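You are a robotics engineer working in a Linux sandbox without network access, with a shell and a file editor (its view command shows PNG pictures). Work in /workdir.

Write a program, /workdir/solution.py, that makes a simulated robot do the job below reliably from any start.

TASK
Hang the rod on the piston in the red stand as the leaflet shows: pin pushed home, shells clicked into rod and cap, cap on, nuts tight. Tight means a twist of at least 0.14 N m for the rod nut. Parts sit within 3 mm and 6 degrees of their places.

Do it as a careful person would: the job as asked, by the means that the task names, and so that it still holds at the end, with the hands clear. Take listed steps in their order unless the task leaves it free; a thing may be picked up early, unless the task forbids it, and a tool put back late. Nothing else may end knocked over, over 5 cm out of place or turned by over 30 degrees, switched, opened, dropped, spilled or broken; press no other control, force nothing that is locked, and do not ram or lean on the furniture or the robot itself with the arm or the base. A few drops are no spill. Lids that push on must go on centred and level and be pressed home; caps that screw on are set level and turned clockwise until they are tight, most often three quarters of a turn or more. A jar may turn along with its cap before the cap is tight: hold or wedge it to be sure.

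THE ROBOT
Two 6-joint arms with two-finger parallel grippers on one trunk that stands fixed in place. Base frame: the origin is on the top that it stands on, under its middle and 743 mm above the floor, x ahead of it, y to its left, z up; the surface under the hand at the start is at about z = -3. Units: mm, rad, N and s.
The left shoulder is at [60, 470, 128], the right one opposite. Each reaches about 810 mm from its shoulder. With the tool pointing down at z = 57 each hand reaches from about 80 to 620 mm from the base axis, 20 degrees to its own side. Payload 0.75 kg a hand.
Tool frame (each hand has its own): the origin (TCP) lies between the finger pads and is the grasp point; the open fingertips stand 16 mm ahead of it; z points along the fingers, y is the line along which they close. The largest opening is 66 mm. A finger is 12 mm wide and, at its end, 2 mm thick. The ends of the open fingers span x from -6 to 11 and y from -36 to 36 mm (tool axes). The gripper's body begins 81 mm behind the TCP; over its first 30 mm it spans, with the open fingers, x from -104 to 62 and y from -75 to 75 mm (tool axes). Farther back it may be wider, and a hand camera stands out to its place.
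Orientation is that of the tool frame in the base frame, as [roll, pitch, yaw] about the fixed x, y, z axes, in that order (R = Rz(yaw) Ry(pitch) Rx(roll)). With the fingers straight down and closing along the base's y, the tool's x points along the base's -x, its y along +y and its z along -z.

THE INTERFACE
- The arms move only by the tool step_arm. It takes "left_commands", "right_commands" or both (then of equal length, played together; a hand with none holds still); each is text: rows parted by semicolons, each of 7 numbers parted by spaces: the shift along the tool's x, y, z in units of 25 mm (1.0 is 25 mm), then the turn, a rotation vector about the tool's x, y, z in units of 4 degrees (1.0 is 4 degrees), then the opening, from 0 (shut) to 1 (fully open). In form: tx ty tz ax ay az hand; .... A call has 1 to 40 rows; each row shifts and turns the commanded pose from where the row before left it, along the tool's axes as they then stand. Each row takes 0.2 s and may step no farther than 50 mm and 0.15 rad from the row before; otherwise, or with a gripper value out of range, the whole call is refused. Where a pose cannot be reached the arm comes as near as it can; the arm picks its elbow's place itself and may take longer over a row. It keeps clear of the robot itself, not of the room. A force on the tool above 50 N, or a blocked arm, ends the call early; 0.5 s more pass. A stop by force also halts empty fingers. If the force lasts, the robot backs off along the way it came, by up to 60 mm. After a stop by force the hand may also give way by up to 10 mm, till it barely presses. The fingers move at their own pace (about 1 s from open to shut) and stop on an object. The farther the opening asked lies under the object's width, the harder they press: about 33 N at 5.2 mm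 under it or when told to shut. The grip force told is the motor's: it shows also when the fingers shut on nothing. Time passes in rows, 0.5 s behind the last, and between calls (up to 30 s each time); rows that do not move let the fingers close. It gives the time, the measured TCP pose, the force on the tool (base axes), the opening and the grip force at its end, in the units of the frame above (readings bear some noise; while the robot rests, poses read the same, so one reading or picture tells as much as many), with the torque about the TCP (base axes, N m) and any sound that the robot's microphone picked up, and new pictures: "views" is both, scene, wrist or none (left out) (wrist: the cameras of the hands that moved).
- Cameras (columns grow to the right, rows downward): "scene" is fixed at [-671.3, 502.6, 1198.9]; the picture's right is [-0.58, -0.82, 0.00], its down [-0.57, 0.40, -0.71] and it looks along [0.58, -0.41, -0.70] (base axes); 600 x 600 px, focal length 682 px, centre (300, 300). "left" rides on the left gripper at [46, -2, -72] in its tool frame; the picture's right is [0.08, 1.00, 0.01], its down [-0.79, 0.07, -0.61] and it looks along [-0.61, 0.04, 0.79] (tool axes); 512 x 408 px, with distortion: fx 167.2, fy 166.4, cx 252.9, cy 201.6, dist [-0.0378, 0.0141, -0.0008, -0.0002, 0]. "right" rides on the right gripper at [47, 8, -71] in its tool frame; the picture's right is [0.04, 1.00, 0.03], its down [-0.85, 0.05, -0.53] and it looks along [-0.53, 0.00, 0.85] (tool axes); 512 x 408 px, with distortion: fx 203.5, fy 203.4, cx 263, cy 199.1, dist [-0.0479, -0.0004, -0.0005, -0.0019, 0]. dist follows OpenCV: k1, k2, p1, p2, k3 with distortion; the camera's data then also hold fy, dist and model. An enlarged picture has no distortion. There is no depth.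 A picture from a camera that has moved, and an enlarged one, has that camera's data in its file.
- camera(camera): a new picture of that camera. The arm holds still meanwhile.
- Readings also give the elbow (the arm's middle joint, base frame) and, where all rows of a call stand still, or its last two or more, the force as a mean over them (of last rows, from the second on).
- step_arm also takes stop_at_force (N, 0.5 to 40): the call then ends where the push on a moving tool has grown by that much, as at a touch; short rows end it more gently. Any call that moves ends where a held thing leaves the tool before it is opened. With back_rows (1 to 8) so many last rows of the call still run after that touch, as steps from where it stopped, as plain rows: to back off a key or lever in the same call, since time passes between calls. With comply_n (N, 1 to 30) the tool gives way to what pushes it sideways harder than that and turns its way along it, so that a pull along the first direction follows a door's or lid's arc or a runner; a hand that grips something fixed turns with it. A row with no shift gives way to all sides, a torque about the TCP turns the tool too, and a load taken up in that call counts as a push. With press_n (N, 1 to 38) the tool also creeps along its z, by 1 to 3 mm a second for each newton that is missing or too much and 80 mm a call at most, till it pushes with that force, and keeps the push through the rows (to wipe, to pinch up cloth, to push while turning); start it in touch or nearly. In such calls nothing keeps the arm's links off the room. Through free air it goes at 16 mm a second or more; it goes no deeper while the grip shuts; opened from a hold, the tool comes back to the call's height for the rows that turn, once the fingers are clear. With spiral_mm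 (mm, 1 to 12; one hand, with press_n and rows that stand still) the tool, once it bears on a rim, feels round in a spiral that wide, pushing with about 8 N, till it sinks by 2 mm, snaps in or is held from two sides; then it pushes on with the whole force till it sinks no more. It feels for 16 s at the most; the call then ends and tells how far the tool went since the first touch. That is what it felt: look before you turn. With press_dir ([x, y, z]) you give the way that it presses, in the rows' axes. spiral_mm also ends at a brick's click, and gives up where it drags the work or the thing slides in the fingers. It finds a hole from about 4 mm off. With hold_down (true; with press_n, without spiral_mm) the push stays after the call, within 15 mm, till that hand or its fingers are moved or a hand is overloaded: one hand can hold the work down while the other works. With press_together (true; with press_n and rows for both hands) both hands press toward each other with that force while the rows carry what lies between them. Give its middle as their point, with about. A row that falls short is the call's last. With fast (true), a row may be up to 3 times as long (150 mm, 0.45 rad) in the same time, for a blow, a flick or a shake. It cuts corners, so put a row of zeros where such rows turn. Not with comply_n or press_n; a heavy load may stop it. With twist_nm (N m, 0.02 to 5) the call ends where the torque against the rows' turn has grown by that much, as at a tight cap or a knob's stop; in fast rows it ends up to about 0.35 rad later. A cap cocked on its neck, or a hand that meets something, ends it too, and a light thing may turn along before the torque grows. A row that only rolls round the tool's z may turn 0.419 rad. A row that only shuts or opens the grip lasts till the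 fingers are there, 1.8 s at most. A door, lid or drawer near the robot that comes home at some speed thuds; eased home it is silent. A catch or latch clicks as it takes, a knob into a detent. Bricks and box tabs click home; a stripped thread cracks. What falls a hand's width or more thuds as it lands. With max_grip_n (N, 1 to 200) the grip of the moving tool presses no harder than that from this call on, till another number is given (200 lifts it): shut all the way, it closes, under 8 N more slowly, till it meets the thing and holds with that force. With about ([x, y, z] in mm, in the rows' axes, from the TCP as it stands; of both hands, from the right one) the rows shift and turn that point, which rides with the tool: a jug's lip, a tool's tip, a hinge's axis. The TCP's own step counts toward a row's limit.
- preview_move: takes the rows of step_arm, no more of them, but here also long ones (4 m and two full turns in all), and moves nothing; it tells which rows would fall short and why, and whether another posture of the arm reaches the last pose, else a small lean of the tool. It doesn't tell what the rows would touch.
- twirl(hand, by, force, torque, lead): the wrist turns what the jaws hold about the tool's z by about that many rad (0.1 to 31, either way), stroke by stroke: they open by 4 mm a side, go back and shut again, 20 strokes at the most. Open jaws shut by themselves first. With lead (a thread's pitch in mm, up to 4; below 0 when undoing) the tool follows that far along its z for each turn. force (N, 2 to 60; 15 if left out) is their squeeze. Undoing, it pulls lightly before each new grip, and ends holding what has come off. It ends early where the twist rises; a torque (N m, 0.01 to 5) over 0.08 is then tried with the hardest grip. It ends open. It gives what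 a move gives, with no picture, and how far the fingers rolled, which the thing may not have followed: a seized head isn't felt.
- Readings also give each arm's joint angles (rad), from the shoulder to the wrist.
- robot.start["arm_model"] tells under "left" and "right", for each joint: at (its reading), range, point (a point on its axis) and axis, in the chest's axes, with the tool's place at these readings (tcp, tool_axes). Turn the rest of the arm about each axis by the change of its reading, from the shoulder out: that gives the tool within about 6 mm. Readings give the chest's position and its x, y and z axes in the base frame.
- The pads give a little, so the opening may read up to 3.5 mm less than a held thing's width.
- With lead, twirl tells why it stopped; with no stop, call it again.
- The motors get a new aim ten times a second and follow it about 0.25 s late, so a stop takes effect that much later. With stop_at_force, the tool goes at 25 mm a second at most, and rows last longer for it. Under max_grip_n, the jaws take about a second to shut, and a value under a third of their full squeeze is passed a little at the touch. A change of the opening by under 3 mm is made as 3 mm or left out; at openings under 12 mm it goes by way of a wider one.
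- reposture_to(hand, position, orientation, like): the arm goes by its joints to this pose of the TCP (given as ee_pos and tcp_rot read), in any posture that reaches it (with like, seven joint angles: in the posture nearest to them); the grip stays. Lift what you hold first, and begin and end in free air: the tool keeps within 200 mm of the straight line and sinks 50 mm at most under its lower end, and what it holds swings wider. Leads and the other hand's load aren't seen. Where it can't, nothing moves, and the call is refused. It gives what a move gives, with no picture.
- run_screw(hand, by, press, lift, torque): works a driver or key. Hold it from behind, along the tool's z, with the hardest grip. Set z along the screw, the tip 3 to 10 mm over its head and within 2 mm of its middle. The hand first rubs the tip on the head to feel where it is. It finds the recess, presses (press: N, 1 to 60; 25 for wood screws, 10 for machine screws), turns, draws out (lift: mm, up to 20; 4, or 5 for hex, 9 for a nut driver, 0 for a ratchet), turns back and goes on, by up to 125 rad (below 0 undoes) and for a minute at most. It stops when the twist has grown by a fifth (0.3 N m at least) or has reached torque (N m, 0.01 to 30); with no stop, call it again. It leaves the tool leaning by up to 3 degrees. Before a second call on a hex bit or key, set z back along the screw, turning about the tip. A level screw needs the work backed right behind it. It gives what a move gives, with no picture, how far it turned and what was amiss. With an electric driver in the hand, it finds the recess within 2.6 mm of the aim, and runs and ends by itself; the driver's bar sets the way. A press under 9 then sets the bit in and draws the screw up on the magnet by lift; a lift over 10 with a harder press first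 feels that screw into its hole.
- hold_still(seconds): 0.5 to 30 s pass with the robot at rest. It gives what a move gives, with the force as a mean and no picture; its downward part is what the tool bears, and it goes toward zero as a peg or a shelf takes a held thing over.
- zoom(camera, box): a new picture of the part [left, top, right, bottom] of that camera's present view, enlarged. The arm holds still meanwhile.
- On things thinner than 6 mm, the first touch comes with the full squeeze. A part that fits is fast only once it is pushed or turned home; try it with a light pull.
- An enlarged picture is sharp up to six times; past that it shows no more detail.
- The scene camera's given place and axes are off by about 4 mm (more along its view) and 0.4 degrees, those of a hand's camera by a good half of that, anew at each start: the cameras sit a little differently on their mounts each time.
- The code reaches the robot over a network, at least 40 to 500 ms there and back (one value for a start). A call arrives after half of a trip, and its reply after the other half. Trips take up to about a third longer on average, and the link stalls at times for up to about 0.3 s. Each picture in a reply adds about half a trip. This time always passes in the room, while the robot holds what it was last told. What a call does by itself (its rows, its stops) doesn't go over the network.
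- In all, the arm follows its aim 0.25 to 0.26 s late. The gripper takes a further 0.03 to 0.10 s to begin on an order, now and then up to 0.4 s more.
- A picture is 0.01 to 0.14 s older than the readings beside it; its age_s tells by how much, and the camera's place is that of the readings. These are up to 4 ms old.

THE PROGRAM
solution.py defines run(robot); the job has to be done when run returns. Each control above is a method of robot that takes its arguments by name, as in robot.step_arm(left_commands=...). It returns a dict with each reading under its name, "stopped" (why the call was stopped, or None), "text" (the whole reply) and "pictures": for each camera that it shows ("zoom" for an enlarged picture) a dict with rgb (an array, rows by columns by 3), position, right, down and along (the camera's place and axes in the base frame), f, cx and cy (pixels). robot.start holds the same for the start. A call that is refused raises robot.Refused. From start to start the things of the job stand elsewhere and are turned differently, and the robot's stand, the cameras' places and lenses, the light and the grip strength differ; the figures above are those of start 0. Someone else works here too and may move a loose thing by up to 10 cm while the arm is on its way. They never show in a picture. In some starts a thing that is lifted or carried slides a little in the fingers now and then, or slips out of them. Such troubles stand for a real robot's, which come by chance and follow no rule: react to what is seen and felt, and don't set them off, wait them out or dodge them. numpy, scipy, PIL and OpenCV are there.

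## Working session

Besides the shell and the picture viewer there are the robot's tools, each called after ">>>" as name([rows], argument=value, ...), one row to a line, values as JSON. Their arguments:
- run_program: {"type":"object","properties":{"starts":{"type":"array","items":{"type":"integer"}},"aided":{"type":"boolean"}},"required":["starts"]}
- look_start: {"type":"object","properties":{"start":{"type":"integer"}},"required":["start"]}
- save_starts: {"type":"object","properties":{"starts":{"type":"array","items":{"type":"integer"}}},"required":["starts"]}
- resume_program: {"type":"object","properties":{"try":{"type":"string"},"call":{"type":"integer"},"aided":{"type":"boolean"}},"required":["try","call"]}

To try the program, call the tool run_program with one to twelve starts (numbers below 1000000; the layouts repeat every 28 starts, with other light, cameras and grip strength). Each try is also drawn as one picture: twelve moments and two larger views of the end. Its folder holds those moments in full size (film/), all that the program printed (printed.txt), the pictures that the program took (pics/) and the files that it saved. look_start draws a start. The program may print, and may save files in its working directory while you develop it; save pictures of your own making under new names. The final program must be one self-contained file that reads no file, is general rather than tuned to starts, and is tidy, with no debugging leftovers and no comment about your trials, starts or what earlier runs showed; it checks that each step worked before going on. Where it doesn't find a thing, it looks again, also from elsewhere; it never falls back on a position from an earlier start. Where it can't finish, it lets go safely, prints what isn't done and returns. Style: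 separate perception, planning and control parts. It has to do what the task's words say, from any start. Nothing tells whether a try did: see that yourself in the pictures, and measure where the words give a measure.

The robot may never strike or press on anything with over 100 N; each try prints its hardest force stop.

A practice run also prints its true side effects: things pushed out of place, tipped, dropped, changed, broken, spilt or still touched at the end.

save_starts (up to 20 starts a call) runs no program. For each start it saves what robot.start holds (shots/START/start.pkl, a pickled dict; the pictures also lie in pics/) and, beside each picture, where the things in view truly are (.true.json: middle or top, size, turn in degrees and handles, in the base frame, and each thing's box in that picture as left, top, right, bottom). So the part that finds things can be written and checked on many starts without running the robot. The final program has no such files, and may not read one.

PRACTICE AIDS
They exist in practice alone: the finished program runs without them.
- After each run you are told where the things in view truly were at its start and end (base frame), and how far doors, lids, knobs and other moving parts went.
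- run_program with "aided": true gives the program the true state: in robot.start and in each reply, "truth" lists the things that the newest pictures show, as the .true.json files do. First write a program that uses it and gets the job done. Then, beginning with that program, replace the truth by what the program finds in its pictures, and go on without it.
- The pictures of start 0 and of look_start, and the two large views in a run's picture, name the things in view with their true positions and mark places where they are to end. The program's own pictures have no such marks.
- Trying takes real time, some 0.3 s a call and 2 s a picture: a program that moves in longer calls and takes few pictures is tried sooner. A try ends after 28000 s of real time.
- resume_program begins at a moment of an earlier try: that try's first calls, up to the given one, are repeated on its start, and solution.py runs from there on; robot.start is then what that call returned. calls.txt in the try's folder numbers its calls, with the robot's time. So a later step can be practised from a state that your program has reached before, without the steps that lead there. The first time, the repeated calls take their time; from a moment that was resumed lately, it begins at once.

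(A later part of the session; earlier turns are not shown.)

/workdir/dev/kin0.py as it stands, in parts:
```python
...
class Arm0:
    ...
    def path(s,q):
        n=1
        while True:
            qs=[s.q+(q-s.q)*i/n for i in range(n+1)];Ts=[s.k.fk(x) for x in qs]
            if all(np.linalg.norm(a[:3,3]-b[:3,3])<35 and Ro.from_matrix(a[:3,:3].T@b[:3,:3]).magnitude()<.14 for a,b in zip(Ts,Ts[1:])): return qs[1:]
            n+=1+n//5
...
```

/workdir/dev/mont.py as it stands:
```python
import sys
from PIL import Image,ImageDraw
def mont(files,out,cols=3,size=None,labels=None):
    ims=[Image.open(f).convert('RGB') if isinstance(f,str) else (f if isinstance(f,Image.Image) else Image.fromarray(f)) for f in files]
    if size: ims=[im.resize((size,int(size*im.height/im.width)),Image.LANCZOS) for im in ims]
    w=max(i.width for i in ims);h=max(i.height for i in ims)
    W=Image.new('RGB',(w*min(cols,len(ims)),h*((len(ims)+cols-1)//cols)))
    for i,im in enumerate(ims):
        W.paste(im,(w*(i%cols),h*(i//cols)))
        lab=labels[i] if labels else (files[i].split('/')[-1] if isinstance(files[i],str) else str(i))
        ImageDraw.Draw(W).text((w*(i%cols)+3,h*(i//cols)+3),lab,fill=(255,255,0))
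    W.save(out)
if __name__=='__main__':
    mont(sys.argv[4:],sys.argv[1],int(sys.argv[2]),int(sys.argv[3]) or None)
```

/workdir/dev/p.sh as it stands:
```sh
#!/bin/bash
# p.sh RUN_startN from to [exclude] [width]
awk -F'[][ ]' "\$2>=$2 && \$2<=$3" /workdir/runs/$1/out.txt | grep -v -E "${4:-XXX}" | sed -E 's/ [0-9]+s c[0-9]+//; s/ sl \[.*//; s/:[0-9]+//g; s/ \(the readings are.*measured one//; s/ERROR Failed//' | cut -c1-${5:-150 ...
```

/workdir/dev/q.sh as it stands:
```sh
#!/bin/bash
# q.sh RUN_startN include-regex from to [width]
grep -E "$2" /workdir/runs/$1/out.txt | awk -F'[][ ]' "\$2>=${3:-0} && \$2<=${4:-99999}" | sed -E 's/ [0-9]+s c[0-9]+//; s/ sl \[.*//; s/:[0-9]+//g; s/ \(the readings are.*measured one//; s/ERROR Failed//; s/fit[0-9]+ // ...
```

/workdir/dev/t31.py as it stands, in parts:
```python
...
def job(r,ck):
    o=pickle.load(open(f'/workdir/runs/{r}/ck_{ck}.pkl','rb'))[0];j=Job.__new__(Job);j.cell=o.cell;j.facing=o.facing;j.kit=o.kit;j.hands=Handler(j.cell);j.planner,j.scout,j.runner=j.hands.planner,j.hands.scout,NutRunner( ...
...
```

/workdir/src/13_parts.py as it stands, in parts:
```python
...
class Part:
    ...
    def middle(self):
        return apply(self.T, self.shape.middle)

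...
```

View /workdir/view/m.png

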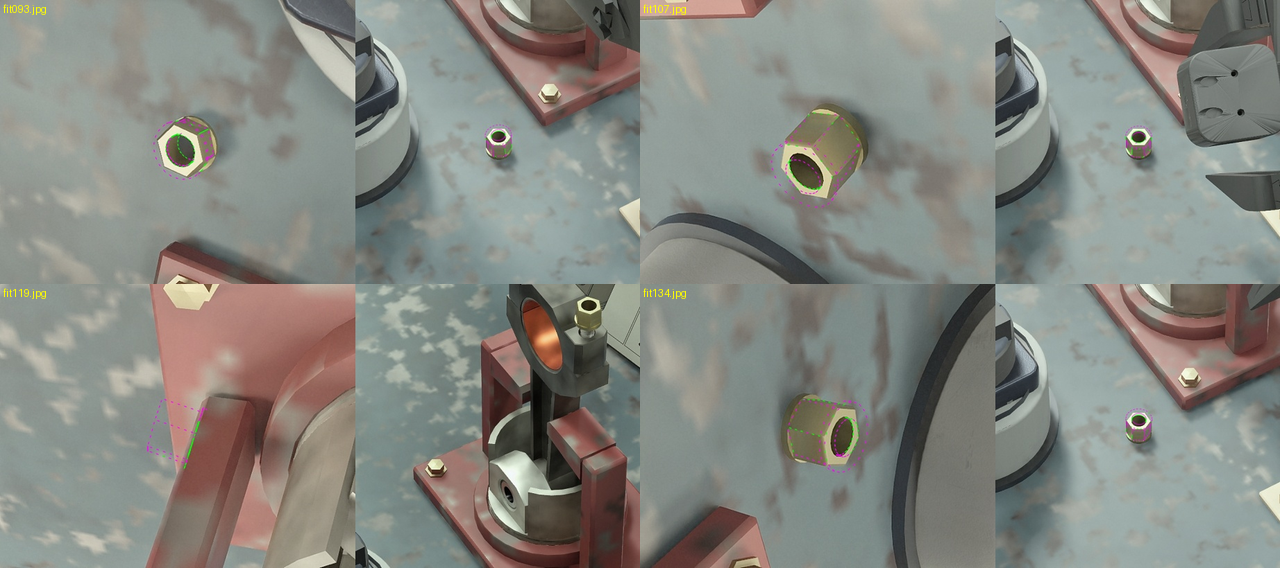

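```bash
cd /workdir; dev/q.sh 058_start261 "ERROR|REFOUND|RELOC|DONE|>>" 0 3000 200 | head -40; echo; dev/p.sh 058_start261 455 500 XXX 150
```

```text
[66] DONE parts found
[249] DONE piston's bore within reach
[366] DONE rod in the piston
[379]   >> step_arm stopped in row 10 (left hand): the held thing left the tool; the commanded pose is now the measured one
[379] ('the left arm stopped: stopped in row 10 (left hand): the held thing left the tool; the commanded pose is now the measured one') check < send < follow < slide < pick < acquire < fetch < present
[405] REFOUND pin [142.12 262.74 9.71] [0.07 0.04 1. ]
[423]   >> step_arm stopped in row 18 (left hand): the held thing left the tool; the commanded pose is now the measured one
[423] ('the left arm stopped: stopped in row 18 (left hand): the held thing left the tool; the commanded pose is now the measured one') check < send < follow < traverse < travel < convey < acquire < f
[465] REFOUND pin [ 208.34 -148.61 7.45] [0. 0.91 0.42]
[477]   >> step_arm stopped in row 5 (right hand): the force on the tool passed its limit at 83 N
[477] ('the right arm stopped: stopped in row 5 (right hand): the force on the tool passed its limit at 83 N') check < send < follow < slide < close_on < pick < acquire < fetch < present < start_pin <
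[534] DONE pin started
[570] DONE pin pushed home
[576] ('the shell is not where it should be') measure < sight < approach < pick < acquire < relocate < arrange < fetch < present < lay_shell < fit_shell < <lambda> < attempt
[601] REFOUND shell [ 239.5 -176.11 9.44] [0. 0.01 1. ]
[671]   >> step_arm heard: snap
[675] DONE shell clicked into the rod
[681] ('the shell is not where it should be') measure < sight < approach < pick < acquire < relocate < arrange < fetch < present < lay_shell < fit_shell < <lambda> < attempt
[783] REFOUND shell [108.53 88.27 9.22] [0. 0.01 1. ]
[799]   >> step_arm stopped in row 9 (left hand): the held thing left the tool; the commanded pose is now the measured one
[799] ('the left arm stopped: stopped in row 9 (left hand): the held thing left the tool; the commanded pose is now the measured one') check < send < follow < slide < pick < acquire < fetch < present 
[825] REFOUND shell [ 74.22 202.13 9.47] [ 0. -0.07 1. ]
[877]   >> step_arm heard: snap
[881] DONE shell clicked into the cap
[974] DONE cap on
[1032] DONE first nut on
[1037] ('the nut is not where it should be') measure < sight < approach < pick < acquire < fetch < present < start_nut < <lambda> < attempt
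[1264] REFOUND nut [ 170.94 -462.65 5.15] [-0.99 -0. -0.12]
[1264] ('no hand can bring the nut to its place') require < fetch < present < start_nut < <lambda> < attempt
[1323] REFOUND nut [ -75.84 -347.75 8.49] [-0.15 0.63 -0.76]
[1333] ('the nut is not where it should be') measure < sight < approach < pick < acquire < relocate < arrange < fetch < present < start_nut < <lambda> < attempt
[1510] REFOUND nut [ 198.62 -254.75 5.27] [-0.44 0.87 0.23]
[1515] ('the nut is not where it should be') measure < sight < approach < pick < acquire < relocate < arrange < fetch < present < start_nut < <lambda> < attempt
[1599] REFOUND nut [ 188.44 -253.82 4.67] [ 0.55 -0.84 -0.02]
[1604] ('the nut is not where it should be') measure < sight < approach < pick < acquire < relocate < arrange < fetch < present < start_nut < <lambda> < attempt
[1771] REFOUND nut [146.64 59.12 16.11] [ 0.54 -0.82 0.17]
[1777] ('the nut is not where it should be') measure < sight < approach < pick < acquire < relocate < arrange < fetch < present < start_nut < <lambda> < attempt
[1881] REFOUND nut [147.21 56.22 19.37] [-0.52 0.86 0.03]
[1888] ('the nut is not where it should be') measure < sight < approach < pick < acquire < relocate < arrange < fetch < present < start_nut < <lambda> < attempt
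[1924]   >> step_arm left hand out of reach, approached as far as the arm can: row 38 (row 38: the arm can't take that pose from this posture; short by 7.0 mm and 0.017 rad)

[457] fit75 test pin sc 0.32 [68] [ 0.38 0.5 -0.13 -0.11 -3.08 -0.52]
[457] fit76 test pin sc 0.41 [100] [ 2.33 -0.74 -0.41 -0.11 -2.7 1.99]
[458] travel right [0.85 0.62 1.48 0.88 1.6 1.93] [220. -59. 87.]
[462] fit77 test pin sc 0.36 [22, 116, 83] [ 0.14 -0.37 0.05 0.11 1.03 -0.24]
[462] fit78 test pin sc 0.33 [35, 122, 82] [-0.47 -0.27 -0.15 -0.09 0.35 -0.21]
[465] fit79 test pin sc 0.11 [146, 209, 57] [3.28 0.27 1.18 0.05 2.98 5.07]
[465] fit80 test pin sc 0.11 [127, 209, 56] [ 1.13 0.1 -0.18 0.22 0.14 0.28]
[465] REFOUND pin [ 208.34 -148.61 7.45] [0. 0.91 0.42]
[467] travel right [ 1.58 -0.13 2.51 -1.1 0.61 -0.58] [ 161. -174. 62.]
[472] fit81 sight pin sc 0.52 [206, 146] [ 0.02 0.21 -0.14 0.22 -0.01 0.04]
[476] fit82 sight pin sc 0.55 [206, 145] [-0.04 0.15 -0.11 0.18 0.17 0.12]
[477]   >> step_arm stopped in row 5 (right hand): the force on the tool passed its limit at 83 N
[477] ('the right arm stopped: stopped in row 5 (right hand): the force on the tool passed its limit at 83 N') check < send < follow < slide < close_o
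[477]    TRUTH rod[ 0  0 78] y180 t0
[483] travel right [0.67 0.27 1.96 0.63 1.21 0.22] [ 257. -174. 62.]
[487] fit83 sight pin sc 0.55 [205, 146, 217] [ 0.11 -0.22 -0.05 0.03 -0.09 -0. ]
[491] fit84 sight pin sc 0.56 [205, 146, 217] [-0.2 -0.11 0.2 0.04 -0.05 -0.14]
[493] settle right 1 err [0.98 0.91 3.75] deg 0.85
[497] push right 4 missing 6.00 e 2.00 err [ 2.39 -0.31 5.98] deg 0.70 F [2.9, 0.9, 17.5]
[498] grip pin right dw -1.57
[500] travel left [ 0.02 -0.36 1.46 -0.02 1.85 0.02] [311. 471. 370.]
```

```bash
cd /workdir; cat src/32_cell.py
```

```text
class Cell:
    """The robot and what it knows of its workplace: it looks, and it moves clear of things."""

    # Poses from which the hands' cameras survey the bench: bearing toward the other arm, distance from
    # the shoulder, and the tool's lean outward, lean to the side and roll.
    SURVEY = ((15, 270, 0, 0, 0), (45, 330, 0, -15, 0), (72, 400, 8, 0, 0), (55, 400, 12, 20, 90),
              (35, 400, 18, -20, -90), (60, 330, 25, 0, 130), (65, 220, -8, 10, -45), (80, 190, -10, 0, 20))
    SAFE_HEIGHT = 335

    def __init__(self, robot):
        self.link = Link(robot)
        self.arms = [Arm(self.link, hand) for hand in HANDS]
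        self.scene = View(robot.start['pictures']['scene'])
        self.bench, self.kit = Bench(), Kit()
        self.foot = np.eye(4)  # the pose of the mast's foot

    def other(self, arm):
        return self.arms[arm is self.arms[0]]

    def holder(self, part):
        return next((arm for arm in self.arms if arm.held is part), None)

    @contextlib.contextmanager
    def supposing(self, part, T):
        """Takes a part to lie at pose T, and the hands to be empty, while a plan is made."""
        before = part.T, part.base, [arm.held for arm in self.arms]
        part.T, part.base, (self.arms[0].held, self.arms[1].held) = T, None, (None, None)
        try:
            yield
        finally:
            part.T, part.base, (self.arms[0].held, self.arms[1].held) = before

    def things(self):
        """All that is known to stand on the bench or to be in a hand."""
        for arm in self.arms:
            if arm.held:
                arm.held.T = arm.pose() @ arm.hold
        for part in self.kit.loose:
            if part.base:
                part.T = None if part.base.T is None else part.base.T @ part.seat
        return [p for p in (self.kit.leaflet, *self.kit.fixed, *self.kit.loose) if p.T is not None]

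    def blocks(self, apart):
        """Blocks for the robot's body and for all things, apart from some and from what sits on those."""
        things = [p for p in self.things() if p not in apart and not (p.base and p.base in apart)]
        return robot_blocks(self.foot, [arm.kin.shoulder for arm in self.arms]) + sum(map(part_blocks, things), [])

    def room(self, places, part):
        """How far the bench is free round the spots under some places, for a part to lie there."""
        free = cv2.distanceTransform(grow(grow(self.bench.bare, 12), -12).astype(np.uint8), cv2.DIST_L2, 5)
        column, row = (places[:, :2] - self.bench.CORNER).astype(int).T
        balls = np.array([(x, y, self.bench.z + 10, 0) for x, y, _ in places])
        return np.minimum(free[row, column], block_distances(np.array(self.blocks([part])), balls).min(1))

    def space(self, arm, touching=None, alone=False, without=None):
        """The arm's surroundings; alone takes the other arm to be at home.

        Given things that they are touching, the fingers may come up to these and to the bench.
        """
        other = self.other(arm)
        top = [block(np.eye(4), (-900, -1500, -100), (1500, 1500, self.bench.z))]
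        hard = self.blocks([arm.held, without, *(touching or [])]) + (top if touching is None else [])
        balls = Space(other, [], [], None).gripping(other.width).body(other.home if alone else other.q)
        load = apply(arm.hold, arm.held.outline) if arm.held else ()
        return Space(arm, hard, sum(map(part_blocks, touching or []), top), np.vstack(balls)).gripping(arm.width, load)

    def travel(self, arm, q, room=70):
        """Takes an arm to some joint readings.

        The other arm goes home first if it is empty and leaves no way or less room than this; with None, it stays.
        """
        other, space, route = self.other(arm), self.space(arm), None
        if norm(q - arm.q) < 0.01:
            return
        if room and not other.held and norm(other.q - other.home) > 0.1:
            if ball_clearance(np.vstack(space.body(q)), space.balls) > room:
                with contextlib.suppress(Failed):
                    route = space.route(arm.q, q)
            if route is None:
                self.travel(other, other.home, None)
        arm.trail, arm.goal = [], q
        arm.traverse(eased(route or self.space(arm).route(arm.q, q)))

    def blockers(self, looker, *posture):
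        """The bodies that may stand in a camera's way, as (shape, pose); posture is the looker's joints and width."""
        bodies = [(p.shape, p.T) for p in self.things()] + [(MAST, self.foot @ MAST_POSE), (MAST_FOOT, self.foot)]
        for arm in self.arms:
            q, width = posture if posture and arm is looker else (arm.q, arm.width)
            T, points = arm.cal.chain(q)
            bodies += [(FINGERS[side], T @ shift(side * width / 2 * EY)) for side in (-1, 1)]
            bodies += [(LINK, frame(points[i + 1] - points[i], rot(2, q[0])[:, 1], points[i])) for i in (1, 2)]
            if arm is not looker:
                bodies += [(PALM, T), (HAND_CAMERA, arm.camera())]
        return bodies

    def aimed(self, arm, T=None):
        """The whole view of a hand's camera, or of the scene camera, without a new picture."""
        view = copy.copy(arm.lens if arm else self.scene)
        view.T = T if T is not None else arm.camera() if arm else self.scene.T
        return view

    def picture(self, arm, points=None):
        """A new view from a hand's camera, or from the scene camera, enlarged round some points."""
        camera, whole = arm.hand if arm else 'scene', self.aimed(arm)
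        if points is None:
            view = View(self.link.call('camera', camera=camera)['pictures'][camera], whole.T)
        else:
            view = View(self.link.call('zoom', camera=camera, box=whole.box(points))['pictures']['zoom'], whole.T)
        view.blockers = self.blockers(arm)
        return view

    def sees(self, arm, point):
        """Whether a point lies near enough in front of a hand's camera."""
        view = self.aimed(arm)
        return view.holds(view.project(point)) and norm(view.T[:3, 3] - point) < 420

    def pictures(self, points, first=None):
        """Enlarged views of some points from all cameras that face them, beginning with one hand's."""
        middle = points.mean(0)
        arms = [arm for arm in sorted(self.arms, key=lambda arm: arm is not first) if arm is first or self.sees(arm, middle)]
        return [self.picture(arm, points + 8 * unit(points - middle)) for arm in (*arms, None)]

    def take_bearings(self, arm):
        """Improves an arm's calibration by what its camera sees of the bench."""
        view = self.picture(arm)
        information = self.bench.locate(view, 12)
        if information is not None:
            arm.cal.learn(arm.cal.camera_misfit(arm.q, view.T, information))

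    def rise(self, arm):
        """Lifts a hand straight up to where nothing on the bench can be in its way."""
        if arm.q[2] < arm.kin.low[2]:
            arm.bend_elbow()
        T = arm.pose()
        for lean in np.arange(0, 60, 10) * DEG:
            heading = rot(2, arm.q[0])
            up = pose(heading @ rot(1, -lean) @ heading.T @ T[:3, :3], [*T[:2, 3], max(T[2, 3], self.SAFE_HEIGHT)])
            q = arm.cal.reading(up)
            if q is not None:
                return arm.follow(eased([arm.q, q]))
        raise Failed(f'the {arm.hand} arm cannot rise')

    def find_fingertips(self, arm):
        """Learns how the camera sits on the hand from where it sees the fingers."""
        sights = []
        for width in (25, 45, MAX_WIDTH):
            arm.set_fingers(width)
            view = self.picture(arm, apply(arm.pose(), corners((-15, -width / 2 - 14, 0), (15, width / 2 + 14, 20))))
            view.T, view.blockers = arm.cal.seat(), []
            sights.append((Shape(*[finger_solid(side, arm.width) for side in (-1, 1)]), [view]))
        tip = TIP
        for doubt in (2.5, 0.7):
            fits = [Fit(*sight, shift(tip - TIP), [doubt] * 3 + [0.004] * 3, 0.05, TIP) for sight in sights]
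            tip = np.median([apply(fit.T, TIP) for fit in fits], axis=0)
        if np.median([fit.score for fit in fits]) > 0.2:
            arm.cal.learn(arm.cal.fingertip_misfit(apply(inv(arm.cal.seat()), tip)))

    def survey_poses(self, arm):
        inward = -np.sign(arm.kin.shoulder[1])
        for bearing, distance, lean, side, roll in self.SURVEY:
            heading = rot(2, inward * bearing * DEG)
            R = heading @ rot(1, np.pi - lean * DEG) @ rot(0, inward * side * DEG) @ rot(2, inward * roll * DEG)
            q = arm.kin.ik(pose(R, [*(arm.kin.shoulder + distance * heading[:, 0])[:2], self.SAFE_HEIGHT + 10]))
            if arm.kin.within_limits(q):
                yield q

    def survey(self, arm):
        """Shows the bench to a hand's camera from several poses. Returns (joints, view, information) for each."""
        sightings = []
        for i, q in enumerate(self.survey_poses(arm)):
            arm.follow(eased([arm.q, q]))
            if i == 1:
                self.find_fingertips(arm)
            view = self.picture(arm)
            information = self.bench.locate(view, 110)
            if information is not None and np.all(np.less(gap(view.T, view.told), (100, 0.25))):
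                sightings.append((arm.q, view, information))
                self.bench.views.append(view)
        arm.follow(eased([arm.q, arm.home]))
        if len(sightings) < 3:
            raise Failed(f'the {arm.hand} camera does not find itself on the bench')
        return sightings

    def calibrate(self):
        """Maps the bench and learns the arms' errors on it."""
        for arm in self.arms:
            self.rise(arm)
            arm.follow(eased([arm.q, arm.home + [0.5 * np.sign(arm.kin.shoulder[1]), 0, 0, 0, 0, 0]]))
        self.bench = Bench()
        for x, y in itertools.product((90, 370), (-370, -70, 230)):
            self.bench.views.append(self.picture(None, corners((x - 140, y - 150, 0), (x + 140, y + 150, 0))))
        tiles = len(self.bench.views)
        self.bench.redraw()
        sightings = {arm.cal: self.survey(arm) for arm in self.arms}
        for _ in range(2):
            self.bench.adjust(tiles)
        tie_bench_to_arms(self.bench, sightings)
        self.bench.redraw()
        self.scene.T = self.bench.views[0].T
        self.find_mast()

    def find_mast(self):
        for doubt in (6, 2):
            self.foot = Fit(MAST_FOOT, self.bench.views, self.foot, [doubt, doubt, doubt / 2, 0.001, 0.001, 0.005], 0.5).T

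    def viewpoints(self, arm, point, distance, elevation, space):
        """Reachable (cost, joints) from which a hand's camera faces a point, best across the scene camera's view."""
        random = np.random.default_rng(int(self.link.readings['t']))
        aim = inv(arm.cal.seat() @ frame(arm.cal.seat()[2, :3] - 0.17 * arm.cal.seat()[0, :3], EY))
        across = unit(np.cross(EZ, self.scene.T[:3, 3] - point))
        options = []
        for _ in range(900):
            higher, further = random.normal(0, 0.25), random.uniform(1, 1.8)
            direction = rot(2, random.uniform(-np.pi, np.pi)) @ rot(1, -elevation - higher)[:, 0]
            T = frame(-direction, random.standard_normal(3), point + direction * distance * further) @ aim
            options.append((2 * abs(higher) + 1.5 * further - 1.5 * abs(direction @ across) + space.least_strain(T), T))
        for cost, T in sorted(options, key=lambda option: option[0])[:120]:
            q = space.rate([T])[1]
            if q is not None and space.clearance(q) > 22:
                yield cost + 0.05 * np.abs(q - arm.q).sum() + (q[4] * arm.q[4] < 0), q

    def face(self, arm, parts, point, distance=150, elevation=0.6, avoid=()):
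        """Brings a hand's camera to where it sees some parts well, and tells whether it could.

        Given poses to avoid, it keeps out of the way of the other hand, which is about to take those.
        """
        other, space = self.other(arm), self.space(arm).gripping(MAX_WIDTH)
        for q in (other.cal.reading(T, np.sign(other.q[4])) for T in avoid):
            space.balls = space.balls if q is None else np.vstack([space.balls, *self.space(other).body(q)])
        options = []
        for cost, q in itertools.islice(self.viewpoints(arm, point, distance, elevation, space), 12):
            view = self.aimed(arm, arm.cal.tool(q) @ arm.cal.seat())
            view.blockers = self.blockers(arm, q, MAX_WIDTH)
            for part in parts:
                seen = apply(part.T, part.shape.seen(view, part.T, 2000)[0])
                cost -= 3 / len(parts) * np.log(1 + np.sum(norm(seen - point) < distance / 3))
            options.append((cost, q))
        for _, q in sorted(options, key=lambda option: option[0])[:3]:
            with contextlib.suppress(Failed):
                self.travel(arm, q, None)
                arm.set_fingers(MAX_WIDTH)
                self.take_bearings(arm)
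                return True
        return False

    def look_at(self, parts, point):
        """Has the nearer free hand face a point of some parts, and tells whether one could."""
        arms = sorted(self.arms, key=lambda arm: norm(arm.pose()[:3, 3] - point))
        return any(self.face(arm, parts, point) for arm in arms if not arm.held)

    def expose(self, part, point):
        """Has a hand face a point of a part, unless the cameras see enough of that part already."""
        shown = 0
        for arm in (None, *[arm for arm in self.arms if self.sees(arm, point)]):
            view = self.aimed(arm)
            view.blockers = self.blockers(arm)
            shown += len(part.shape.seen(view, part.T)[0])
        if shown <= 70:
            self.look_at([part], point)
```

```bash
cd /workdir; grep -E "^ *(47[0-9]|48[0-9]|49[0-9]) " runs/058_start261/calls.txt | cut -c1-150 | head -12; python3 dev/mont.py view/m.png 1 1000 runs/058_start261/fit082.jpg runs/058_start261/fit084.jpg; cat src/30_arm.py
```

```text
470 828.2 s zoom
471 828.4 s zoom
472 828.6 s zoom
473 830.5 s step_arm
474 830.6 s zoom
475 830.8 s zoom
476 831.0 s zoom
477 832.8 s step_arm
478 834.3 s step_arm
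479 835.8 s step_arm
480 837.2 s step_arm
481 839.3 s step_arm
# ======================================================================================
# CONTROL
# ======================================================================================

class Link:
    """The line to the robot, with its latest readings."""

    def __init__(self, robot):
        self.robot = robot
        self.readings = robot.start
        self.clicked = False  # whether a click was heard since this was last cleared

    def call(self, name, **arguments):
        try:
            reply = getattr(self.robot, name)(**arguments)
        except self.robot.Refused as refusal:
            raise Failed(f'the robot refused {name}: {refusal}') from refusal
        self.readings = {**self.readings, **reply}
        self.clicked |= any(sound in str(reply.get('heard')) for sound in ('click', 'snap'))
        return reply


class Servo:
    """Drives one arm's soft joints, making up for their sag and friction."""

    STIFFNESS = np.array([84, 250, 250, 52, 90, 20.])  # N m per rad
    JITTER = np.array([1, 1.5, 2.5, 2, 2.5, 2]) * 1e-3

    def __init__(self, link, hand):
        self.link, self.hand = link, hand
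        self.kin = Kinematics(hand, link.readings)
        self.load = (0., np.zeros(3))  # weight in N, and where it acts in the tool's frame
        self.opening = 1.
        self.command = self.q - self.sag(self.q)
        self.trust = 0.
        self.effort = 0.  # N with which the arm is pushing
        self.shunned = []  # postures in which, or on the way to which, something went wrong

    @property
    def q(self):
        return self.kin.read(self.link.readings)

    @property
    def force(self):
        return norm(self.link.readings[self.hand + '_wrist_force'])

    @property
    def width(self):
        return self.link.readings[self.hand + '_width']

    def give(self, q, force, point, torque=(0, 0, 0)):
        """How far the joints yield to a force at a point of the tool."""
        return self.kin.jacobian(q, point).T @ np.r_[np.asarray(force) / 1000, torque] / self.STIFFNESS

    def sag(self, q):
        weight, point = self.load
        return self.kin.gravity(q) * [0, 0.0023, 0.0023, 0, 0, 0] + self.give(q, -weight * EZ, point)

    def friction(self, q):
        """How far each joint trails its aim."""
        return (np.array([4.5, 2.5, 3, 3, 3, 3]) + np.abs(self.kin.gravity(q)) * [0, 1.25, 1.25, 0, 0, 0]) * 1e-3

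    def commands(self, path):
        """The commands under which the joints pass through these readings."""
        moves = np.diff([self.q, *path], axis=0)
        return [q - self.sag(q) + np.sign(move) * (self.friction(q) - self.JITTER * np.exp(-abs(move) / self.JITTER))
                for q, move in zip(path, moves)]

    def rows(self, commands):
        """The commands as (row, command) pairs, with long steps split up."""
        rows, last, before = [], self.command, self.kin.fk(self.command)
        for command in commands:
            length, angle = gap(before, self.kin.fk(command))
            for q in np.linspace(last, command, int(max(length / 45, angle / 0.14)) + 2)[1:]:
                step = untwist(inv(before) @ self.kin.fk(q)) / np.repeat([25, 4 * DEG], 3)
                rows.append((' '.join(f'{v:.5f}' for v in (*step, self.opening)), q))
                last, before = q, self.kin.fk(q)
        return rows

    def send(self, commands, rest=1, **options):
        """Plays commands, then rests for some rows."""
        rows = self.rows(list(commands) + [commands[-1] if len(commands) else self.command] * rest)
        for i in range(0, len(rows), 40):
            text = '; '.join(row for row, _ in rows[i:i + 40])
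            self.link.call('step_arm', **{self.hand + '_commands': text}, **options)
            self.command = rows[i:i + 40][-1][1]
            self.check()

    def check(self):
        """Fails if the last move ended early."""
        reply = self.link.readings
        if reply['stopped'] or 'out of reach' in reply['text']:
            self.resume()
            raise Failed(f"the {self.hand} arm stopped: {reply['stopped'] or 'out of reach'}")

    def resume(self):
        """Goes on from where the arm is, after a move that the robot ended by itself."""
        self.command, self.trust = self.q - self.sag(self.q), 0.

    def follow(self, path, rest=1):
        """Moves through free air, and learns from where the arm ends up what it was really told."""
        self.send(self.commands(path), rest)
        self.command = self.command + (self.q - path[-1]) * (1 - self.trust)
        self.trust, self.effort = 0.5, 0.

    def bear(self, path, force, point, rest=1):
        """Follows a path, bearing down with a point of the tool."""
        self.send([command + self.give(q, -force * EZ, point) for q, command in zip(path, self.commands(path))], rest)

    def bend_elbow(self):
        """Bends a straight elbow. With the wrist at its stop, the tool's poses let it bend only the right way."""
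        q = self.q
        q[2], q[4] = max(q[2], self.kin.crank), self.kin.high[4]
        self.follow(eased([self.q, q, q + [0, -0.3, 0.5, 0, 0, 0]]))
        require(self.q[2] > self.kin.low[2], f'the {self.hand} elbow does not bend')

    def hop(self, q):
        """Passes a straight wrist, where the tool's pose leaves the joints in doubt: by the joints, or else in one row."""
        command = q - self.sag(q)
        T = self.kin.fk(command)
        try:
            self.link.call('reposture_to', hand=self.hand, position=T[:3, 3].tolist(),
                           orientation=Rotation.from_matrix(T[:3, :3]).as_euler('xyz').tolist(),
                           like=np.insert(command * self.kin.sign, 2, 0).tolist())
        except Failed:
            *others, _, roll = (self.command + command) / 2
            self.send([*(np.r_[others, np.sign(q[4]) * bend, roll] for bend in (-0.04, 0.095)), command])
        self.command, self.trust = command, 0.
        self.check()
        if norm(self.q - q) > 0.5:
            self.resume()
            raise Failed(f'the {self.hand} wrist has turned over')

    def traverse(self, path):
        """Follows a long path through free air."""
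        for index, (straight, rows) in enumerate(itertools.groupby(path, key=lambda q: abs(q[4]) < 0.15)):
            rows = list(rows)
            if not straight:
                if index:
                    self.hop(rows[0])
                self.follow(rows)
```

View /workdir/view/m.png

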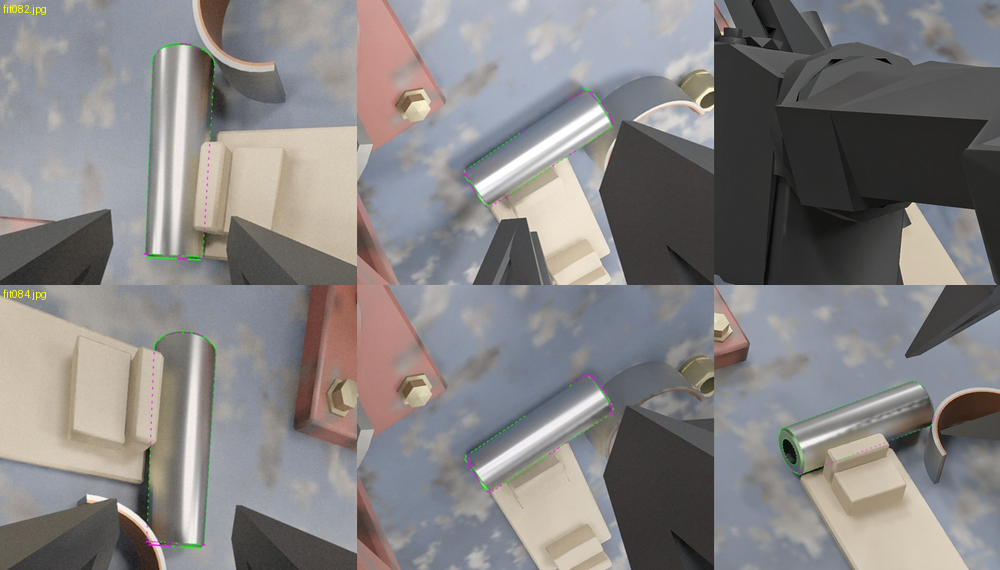

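```bash
cd /workdir/dev; cat > /tmp/a.py <<'E'
from t31 import *
import glob,os
for r in sorted(glob.glob('/workdir/runs/058_start*'))+sorted(glob.glob('/workdir/runs/057_start*'))+sorted(glob.glob('/workdir/runs/048_start*'))+sorted(glob.glob('/workdir/runs/047_start*')):
    r=os.path.basename(r)
    try: j=job(r,1)
    except Exception as e: print(r,'x',repr(e)[:50]);continue
    tr=j.cell.truth
    if r=='058_start261':
        for t in tr: print({k:v for k,v in t.items() if k not in('box',)})
    print(r,[(p.name,None if p.T is None else (p.middle()[:2].round().tolist(),round(np.arctan2(p.T[1,0],p.T[0,0])/DEG))) for p in (j.kit.cradle,j.kit.tray,j.kit.pin_rest)],[(t['name'],np.round(t['centre'][:2]).tolist()) for t in tr if 'rod' in t['name']])
E
PYTHONPATH=.:$PYTHONPATH python3 /tmp/a.py; grep -n "def cradle_solids" -A14 ../src/13_parts.py; grep -n "^class Kit" -A45 ../src/13_parts.py
```

```text
058_start232 [('cradle', ([123.0, -221.0], 177)), ('tray', ([235.0, -177.0], -3)), ('pin rest', ([184.0, 336.0], 176))] [('studded rod', [190.0, 206.0]), ('rod cap', [381.0, -97.0]), ('rod nut', [278.0, 62.0]), ('rod nut', [350.0, -361.0])]
058_start236 [('cradle', ([126.0, -226.0], 178)), ('tray', ([238.0, -180.0], 178)), ('pin rest', ([178.0, 332.0], 178))] [('studded rod', [108.0, 177.0]), ('rod cap', [336.0, -87.0]), ('rod nut', [47.0, -100.0]), ('rod nut', [77.0, -7.0])]
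058_start245 [('cradle', ([248.0, 557.0], 94)), ('tray', ([215.0, -248.0], 4)), ('pin rest', ([99.0, 255.0], 4))] [('studded rod', [29.0, 153.0]), ('rod cap', [234.0, -127.0]), ('rod nut', [203.0, -443.0]), ('rod nut', [405.0, -236.0])]
058_start247 [('cradle', ([146.0, -250.0], 4)), ('tray', ([253.0, -193.0], 4)), ('pin rest', ([142.0, 311.0], 3))] [('studded rod', [114.0, 175.0]), ('rod cap', [284.0, 38.0]), ('rod nut', [1.0, -225.0]), ('rod nut', [169.0, -128.0])]
058_start249 [('cradle', ([136.0, -250.0], 2)), ('tray', ([244.0, -197.0], 2)), ('pin rest', ([149.0, 308.0], -178))] [('studded rod', [182.0, 144.0]), ('rod cap', [305.0, -47.0]), ('rod nut', [307.0, -158.0]), ('rod nut', [403.0, -146.0])]
058_start250 [('cradle', ([105.0, -214.0], 174)), ('tray', ([220.0, -175.0], 174)), ('pin rest', ([193.0, 340.0], 174))] [('studded rod', [268.0, 192.0]), ('rod cap', [331.0, -187.0]), ('rod nut', [310.0, 8.0]), ('rod nut', [176.0, -99.0])]
058_start253 [('cradle', ([428.0, 308.0], -1)), ('tray', ([317.0, 260.0], -1)), ('pin rest', ([386.0, -251.0], -1))] [('studded rod', [399.0, -150.0]), ('rod cap', [528.0, 372.0]), ('rod nut', [529.0, 126.0]), ('rod nut', [273.0, 131.0])]
058_start257 [('cradle', ([138.0, -247.0], 4)), ('tray', ([244.0, -188.0], 4)), ('pin rest', ([126.0, 314.0], 4))] [('studded rod', [188.0, 222.0]), ('rod cap', [375.0, -149.0]), ('rod nut', [359.0, 21.0]), ('rod nut', [314.0, -363.0])]
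058_start259 [('cradle', ([103.0, -220.0], 176)), ('tray', ([216.0, -178.0], 175)), ('pin rest', ([177.0, 336.0], 175))] [('studded rod', [72.0, 173.0]), ('rod cap', [312.0, -67.0]), ('rod nut', [157.0, -122.0]), ('rod nut', [266.0, -92.0])]
{'name': 'studded rod', 'centre': [119.0, 185.0, 8.0], 'size': [23.0, 79.0, 179.0], 'yaw': -176.0, 'tilt': 90, 'foot_top_z': [-4.0, 19.0]}
{'name': 'wrist pin', 'centre': [148.0, 306.0, 19.0], 'size': [20.0, 20.0, 63.0], 'yaw': -93.0, 'tilt': 90, 'foot_top_z': [9.0, 29.0]}
{'name': 'rod cap', 'centre': [277.0, 133.0, 12.0], 'size': [22.0, 79.0, 32.0], 'yaw': -156.0, 'tilt': 0, 'foot_top_z': [-4.0, 29.0]}
{'name': 'bearing shell', 'centre': [112.0, 89.0, 8.0], 'size': [20.0, 48.0, 24.0], 'yaw': -170.0, 'tilt': 0, 'foot_top_z': [-4.0, 20.0]}
{'name': 'bearing shell', 'centre': [221.0, -91.0, 6.0], 'size': [20.0, 48.0, 24.0], 'yaw': 142.0, 'tilt': 90, 'foot_top_z': [-4.0, 16.0]}
{'name': 'rod nut', 'centre': [274.0, -172.0, 3.0], 'size': [14.0, 16.0, 13.0], 'yaw': -53.0, 'tilt': 0, 'foot_top_z': [-4.0, 9.0]}
{'name': 'rod nut', 'centre': [40.0, -234.0, 3.0], 'size': [14.0, 16.0, 13.0], 'yaw': 138.0, 'tilt': 0, 'foot_top_z': [-4.0, 9.0]}
{'name': 'leaflet', 'centre': [486.0, 165.0, 119.0], 'size': [388.0, 178.0, 245.0], 'yaw': -86.0, 'tilt': 0, 'foot_top_z': [-4.0, 242.0]}
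{'name': 'bare piston', 'centre': [140.0, -14.0, 37.0], 'size': [79.0, 79.0, 56.0], 'yaw': 177.0, 'tilt': 0, 'foot_top_z': [9.0, 65.0]}
058_start261 [('cradle', ([84.0, -251.0], 177)), ('tray', None), ('pin rest', ([145.0, 305.0], 177))] [('studded rod', [119.0, 185.0]), ('rod cap', [277.0, 133.0]), ('rod nut', [274.0, -172.0]), ('rod nut', [40.0, -234.0])]
057_start224 x FileNotFoundError(2, 'No such file or directory')
057_start226 x FileNotFoundError(2, 'No such file or directory')
057_start227 x FileNotFoundError(2, 'No such file or directory')
057_start228 x FileNotFoundError(2, 'No such file or directory')
057_start232 x FileNotFoundError(2, 'No such file or directory')
057_start236 x FileNotFoundError(2, 'No such file or directory')
057_start241 x FileNotFoundError(2, 'No such file or directory')
057_start242 x FileNotFoundError(2, 'No such file or directory')
057_start243 x FileNotFoundError(2, 'No such file or directory')
057_start245 x FileNotFoundError(2, 'No such file or directory')
048_start112 [('cradle', ([116.0, -262.0], -1)), ('tray', ([226.0, -212.0], -1)), ('pin rest', ([152.0, 299.0], -1))] [('studded rod', [190.0, 132.0]), ('rod cap', [-4.0, -275.0]), ('rod nut', [154.0, -131.0]), ('rod nut', [46.0, -130.0])]
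048_start114 [('cradle', ([140.0, -217.0], 1)), ('tray', ([250.0, -165.0], 0)), ('pin rest', ([164.0, 343.0], -180))] [('studded rod', [232.0, 227.0]), ('rod cap', [13.0, -347.0]), ('rod nut', [284.0, -129.0]), ('rod nut', [183.0, -190.0])]
048_start115 [('cradle', ([119.0, -204.0], 174)), ('tray', ([234.0, -166.0], 174)), ('pin rest', ([209.0, 349.0], 174))] [('studded rod', [194.0, 216.0]), ('rod cap', [306.0, 60.0]), ('rod nut', [249.0, -233.0]), ('rod nut', [199.0, -255.0])]
048_start116 [('cradle', ([143.0, -248.0], -2)), ('tray', ([255.0, -202.0], -2)), ('pin rest', ([194.0, 309.0], 178))] [('studded rod', [174.0, 174.0]), ('rod cap', [302.0, 42.0]), ('rod nut', [346.0, -216.0]), ('rod nut', [244.0, -318.0])]
048_start120 [('cradle', ([123.0, -221.0], 177)), ('tray', ([235.0, -177.0], -3)), ('pin rest', ([184.0, 336.0], 177))] [('studded rod', [190.0, 206.0]), ('rod cap', [381.0, -97.0]), ('rod nut', [278.0, 62.0]), ('rod nut', [350.0, -361.0])]
048_start121 [('cradle', None), ('tray', ([196.0, -207.0], 177)), ('pin rest', ([145.0, 306.0], 177))] [('studded rod', [119.0, 185.0]), ('rod cap', [277.0, 133.0]), ('rod nut', [274.0, -172.0]), ('rod nut', [40.0, -234.0])]
048_start132 [('cradle', ([81.0, -238.0], 1)), ('tray', ([190.0, -186.0], 1)), ('pin rest', ([103.0, 323.0], 1))] [('studded rod', [141.0, 180.0]), ('rod cap', [271.0, -38.0]), ('rod nut', [151.0, -280.0]), ('rod nut', [133.0, -352.0])]
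048_start133 [('cradle', ([249.0, 555.0], 94)), ('tray', ([214.0, -248.0], 4)), ('pin rest', ([99.0, 255.0], 4))] [('studded rod', [29.0, 153.0]), ('rod cap', [234.0, -127.0]), ('rod nut', [203.0, -443.0]), ('rod nut', [405.0, -236.0])]
048_start134 [('cradle', ([136.0, -245.0], 177)), ('tray', ([248.0, -201.0], -3)), ('pin rest', ([196.0, 312.0], -3))] [('studded rod', [317.0, 210.0]), ('rod cap', [196.0, -194.0]), ('rod nut', [77.0, -354.0]), ('rod nut', [353.0, 29.0])]
048_start141 [('cradle', ([428.0, 309.0], -1)), ('tray', ([317.0, 261.0], -1)), ('pin rest', ([386.0, -250.0], -1))] [('studded rod', [399.0, -150.0]), ('rod cap', [528.0, 372.0]), ('rod nut', [529.0, 126.0]), ('rod nut', [273.0, 130.0])]
048_start152 [('cradle', ([126.0, -225.0], 178)), ('tray', ([238.0, -180.0], -2)), ('pin rest', ([178.0, 333.0], 178))] [('studded rod', [108.0, 177.0]), ('rod cap', [336.0, -87.0]), ('rod nut', [77.0, -7.0]), ('rod nut', [47.0, -100.0])]
048_start180 [('cradle', ([126.0, -225.0], 178)), ('tray', ([238.0, -180.0], -2)), ('pin rest', ([178.0, 333.0], 178))] [('studded rod', [108.0, 177.0]), ('rod cap', [336.0, -87.0]), ('rod nut', [77.0, -7.0]), ('rod nut', [47.0, -100.0])]
047_start102 [('cradle', ([144.0, -223.0], 2)), ('tray', ([252.0, -169.0], 3)), ('pin rest', ([150.0, 337.0], 3))] [('studded rod', [87.0, 186.0]), ('rod cap', [20.0, -214.0]), ('rod nut', [94.0, 30.0]), ('rod nut', [267.0, 3.0])]
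047_start103 [('cradle', ([132.0, -265.0], 5)), ('tray', ([238.0, -206.0], 5)), ('pin rest', ([117.0, 295.0], 5))] [('studded rod', [166.0, 225.0]), ('rod cap', [25.0, -118.0]), ('rod nut', [249.0, -304.0]), ('rod nut', [195.0, -390.0])]
047_start105 [('cradle', ([250.0, 555.0], 94)), ('tray', ([214.0, -248.0], 4)), ('pin rest', ([99.0, 255.0], 4))] [('studded rod', [29.0, 153.0]), ('rod cap', [234.0, -127.0]), ('rod nut', [203.0, -443.0]), ('rod nut', [405.0, -236.0])]
047_start106 [('cradle', ([135.0, -245.0], 177)), ('tray', ([248.0, -201.0], 177)), ('pin rest', ([195.0, 311.0], 177))] [('studded rod', [317.0, 210.0]), ('rod cap', [196.0, -194.0]), ('rod nut', [77.0, -354.0]), ('rod nut', [353.0, 29.0])]
047_start107 [('cradle', ([146.0, -250.0], 3)), ('tray', ([253.0, -193.0], 3)), ('pin rest', ([142.0, 311.0], 3))] [('studded rod', [114.0, 175.0]), ('rod cap', [284.0, 38.0]), ('rod nut', [1.0, -225.0]), ('rod nut', [169.0, -128.0])]
047_start108 [('cradle', ([113.0, -215.0], 175)), ('tray', ([228.0, -176.0], 175)), ('pin rest', ([195.0, 340.0], 175))] [('studded rod', [232.0, 186.0]), ('rod cap', [328.0, -22.0]), ('rod nut', [132.0, -235.0]), ('rod nut', [323.0, -319.0])]
047_start109 [('cradle', ([135.0, -250.0], 2)), ('tray', ([244.0, -196.0], 2)), ('pin rest', ([149.0, 309.0], 2))] [('studded rod', [182.0, 144.0]), ('rod cap', [305.0, -47.0]), ('rod nut', [307.0, -158.0]), ('rod nut', [403.0, -146.0])]
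047_start110 [('cradle', ([105.0, -214.0], 174)), ('tray', ([220.0, -175.0], 174)), ('pin rest', ([193.0, 341.0], 174))] [('studded rod', [268.0, 192.0]), ('rod cap', [331.0, -187.0]), ('rod nut', [310.0, 8.0]), ('rod nut', [176.0, -99.0])]
047_start111 [('cradle', ([166.0, -239.0], 6)), ('tray', ([271.0, -178.0], 6)), ('pin rest', ([140.0, 321.0], 5))] [('studded rod', [151.0, 223.0]), ('rod cap', [403.0, -204.0]), ('rod nut', [132.0, 94.0]), ('rod nut', [240.0, -296.0])]
047_start113 [('cradle', ([428.0, 309.0], 179)), ('tray', ([317.0, 261.0], -1)), ('pin rest', ([386.0, -251.0], 179))] [('studded rod', [399.0, -150.0]), ('rod cap', [528.0, 372.0]), ('rod nut', [529.0, 126.0]), ('rod nut', [273.0, 131.0])]
047_start124 [('cradle', ([126.0, -225.0], 178)), ('tray', ([238.0, -179.0], -2)), ('pin rest', ([178.0, 333.0], 178))] [('studded rod', [108.0, 177.0]), ('rod cap', [336.0, -87.0]), ('rod nut', [47.0, -100.0]), ('rod nut', [77.0, -7.0])]
047_start129 [('cradle', ([137.0, -259.0], 4)), ('tray', ([243.0, -201.0], 4)), ('pin rest', ([125.0, 301.0], 5))] [('studded rod', [223.0, 173.0]), ('rod cap', [49.0, -142.0]), ('rod nut', [304.0, -100.0]), ('rod nut', [334.0, -123.0])]
86:def cradle_solids():
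87-    return [box_solid((-12, -80, 0), (12, 80, 2.7))] + both_sides(lambda s: [
88-        Prism(0, (-6, 6), np.add(mirrored([(24.7, 2.7), (24.7, 27), (21.7, 27), (0, 5.1)]), (42.4 * s, 0)))])
89-
90-
91-def pin_rest_solids():
92-    return [box_solid((-35, -18, 0), (35, 18, 2.7))] + both_sides(lambda s: [
93-        Prism(0, (18 * s, 26 * s), mirrored([(11, 2.7), (11, 16.2), (8, 16.2), (0, 8.2)]))])
94-
95-
96-def finger_solid(side, width=0., margin=0.):
97-    """The front of a finger in the tool's frame."""
98-    outline = [(-1.6 - margin, 15.35 + margin, -0.15, 1.5), (8.5 + margin, 15.35 + margin, -0.15, 1.5),
99-               (17 + margin, -28, 4.45, 21), (-17.9 - margin, -28, 4.45, 21)]
100-    return Hull([(x, side * (width / 2 + y), z) for x, z, inner, outer in outline
215:class Kit:
216-    """The parts of the job. They all come in one size."""
217-
218-    def __init__(self):
219-        half_turn = [turn(2, np.pi)]
220-        upright, flat, overturned = (turn(1, angle * DEG) for angle in (0, 90, 180))
221-        self.size = 1.
222-        self.leaflet = Part('leaflet', leaflet_solids())
223-        self.tray = Part('tray', tray_solids(), twins=half_turn)
224-        self.cradle = Part('cradle', cradle_solids(), twins=half_turn)
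225-        self.pin_rest = Part('pin rest', pin_rest_solids(), twins=half_turn)
226-        self.stand = Part('stand', stand_solids(), twins=half_turn)
227-        self.piston = Part('piston', piston_solids(), twins=half_turn)
228-        self.rod = Part('rod', rod_solids(), 3.5, (0, 0, 78), half_turn, [flat])
229-        self.pin = Part('pin', pin_solids(), 0.9, rests=[upright, flat],
230-                        twins=[turn(2, i * np.pi) @ turn(0, i // 2 * 15 * DEG) for i in range(1, 48)])
231-        self.cap = Part('cap', cap_solids(), 1.6, (0, 0, -17), half_turn, [upright, flat, overturned, turn(0, np.pi / 2)])
232-        self.shells = [Part('shell', shell_solids(), 0.2, (0, 0, -14), half_turn, [upright, flat, overturned])
233-                       for _ in range(2)]
234-        self.nuts = [Part('nut', nut_solids(), 0.1, (0, 0, 6), [turn(2, i * np.pi / 3) for i in range(1, 6)],
235-                          [upright, flat, overturned]) for _ in range(2)]
236-        self.fixed = [self.stand, self.piston, self.tray, self.cradle, self.pin_rest]
237-        self.loose = [self.rod, self.pin, self.cap, *self.shells, *self.nuts]
238-
239-    def resize(self, size):
240-        self.size = size
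241-        for part in self.fixed + self.loose:
242-            part.resize(size)
243-
244-    def bore(self):
245-        return self.piston.T @ shift(EZ * BORE_HEIGHT * self.size)
246-
247-    def big_end(self):
248-        """The big end's middle in the rod's frame."""
249-        return shift(EZ * ROD_LENGTH * self.size)
250-
251-    def stud(self, side, height=STUD_TOP):
252-        """A place on a stud in the rod's frame."""
253-        return shift(np.array([0, side * STUD_OFFSET, height]) * self.size)
```

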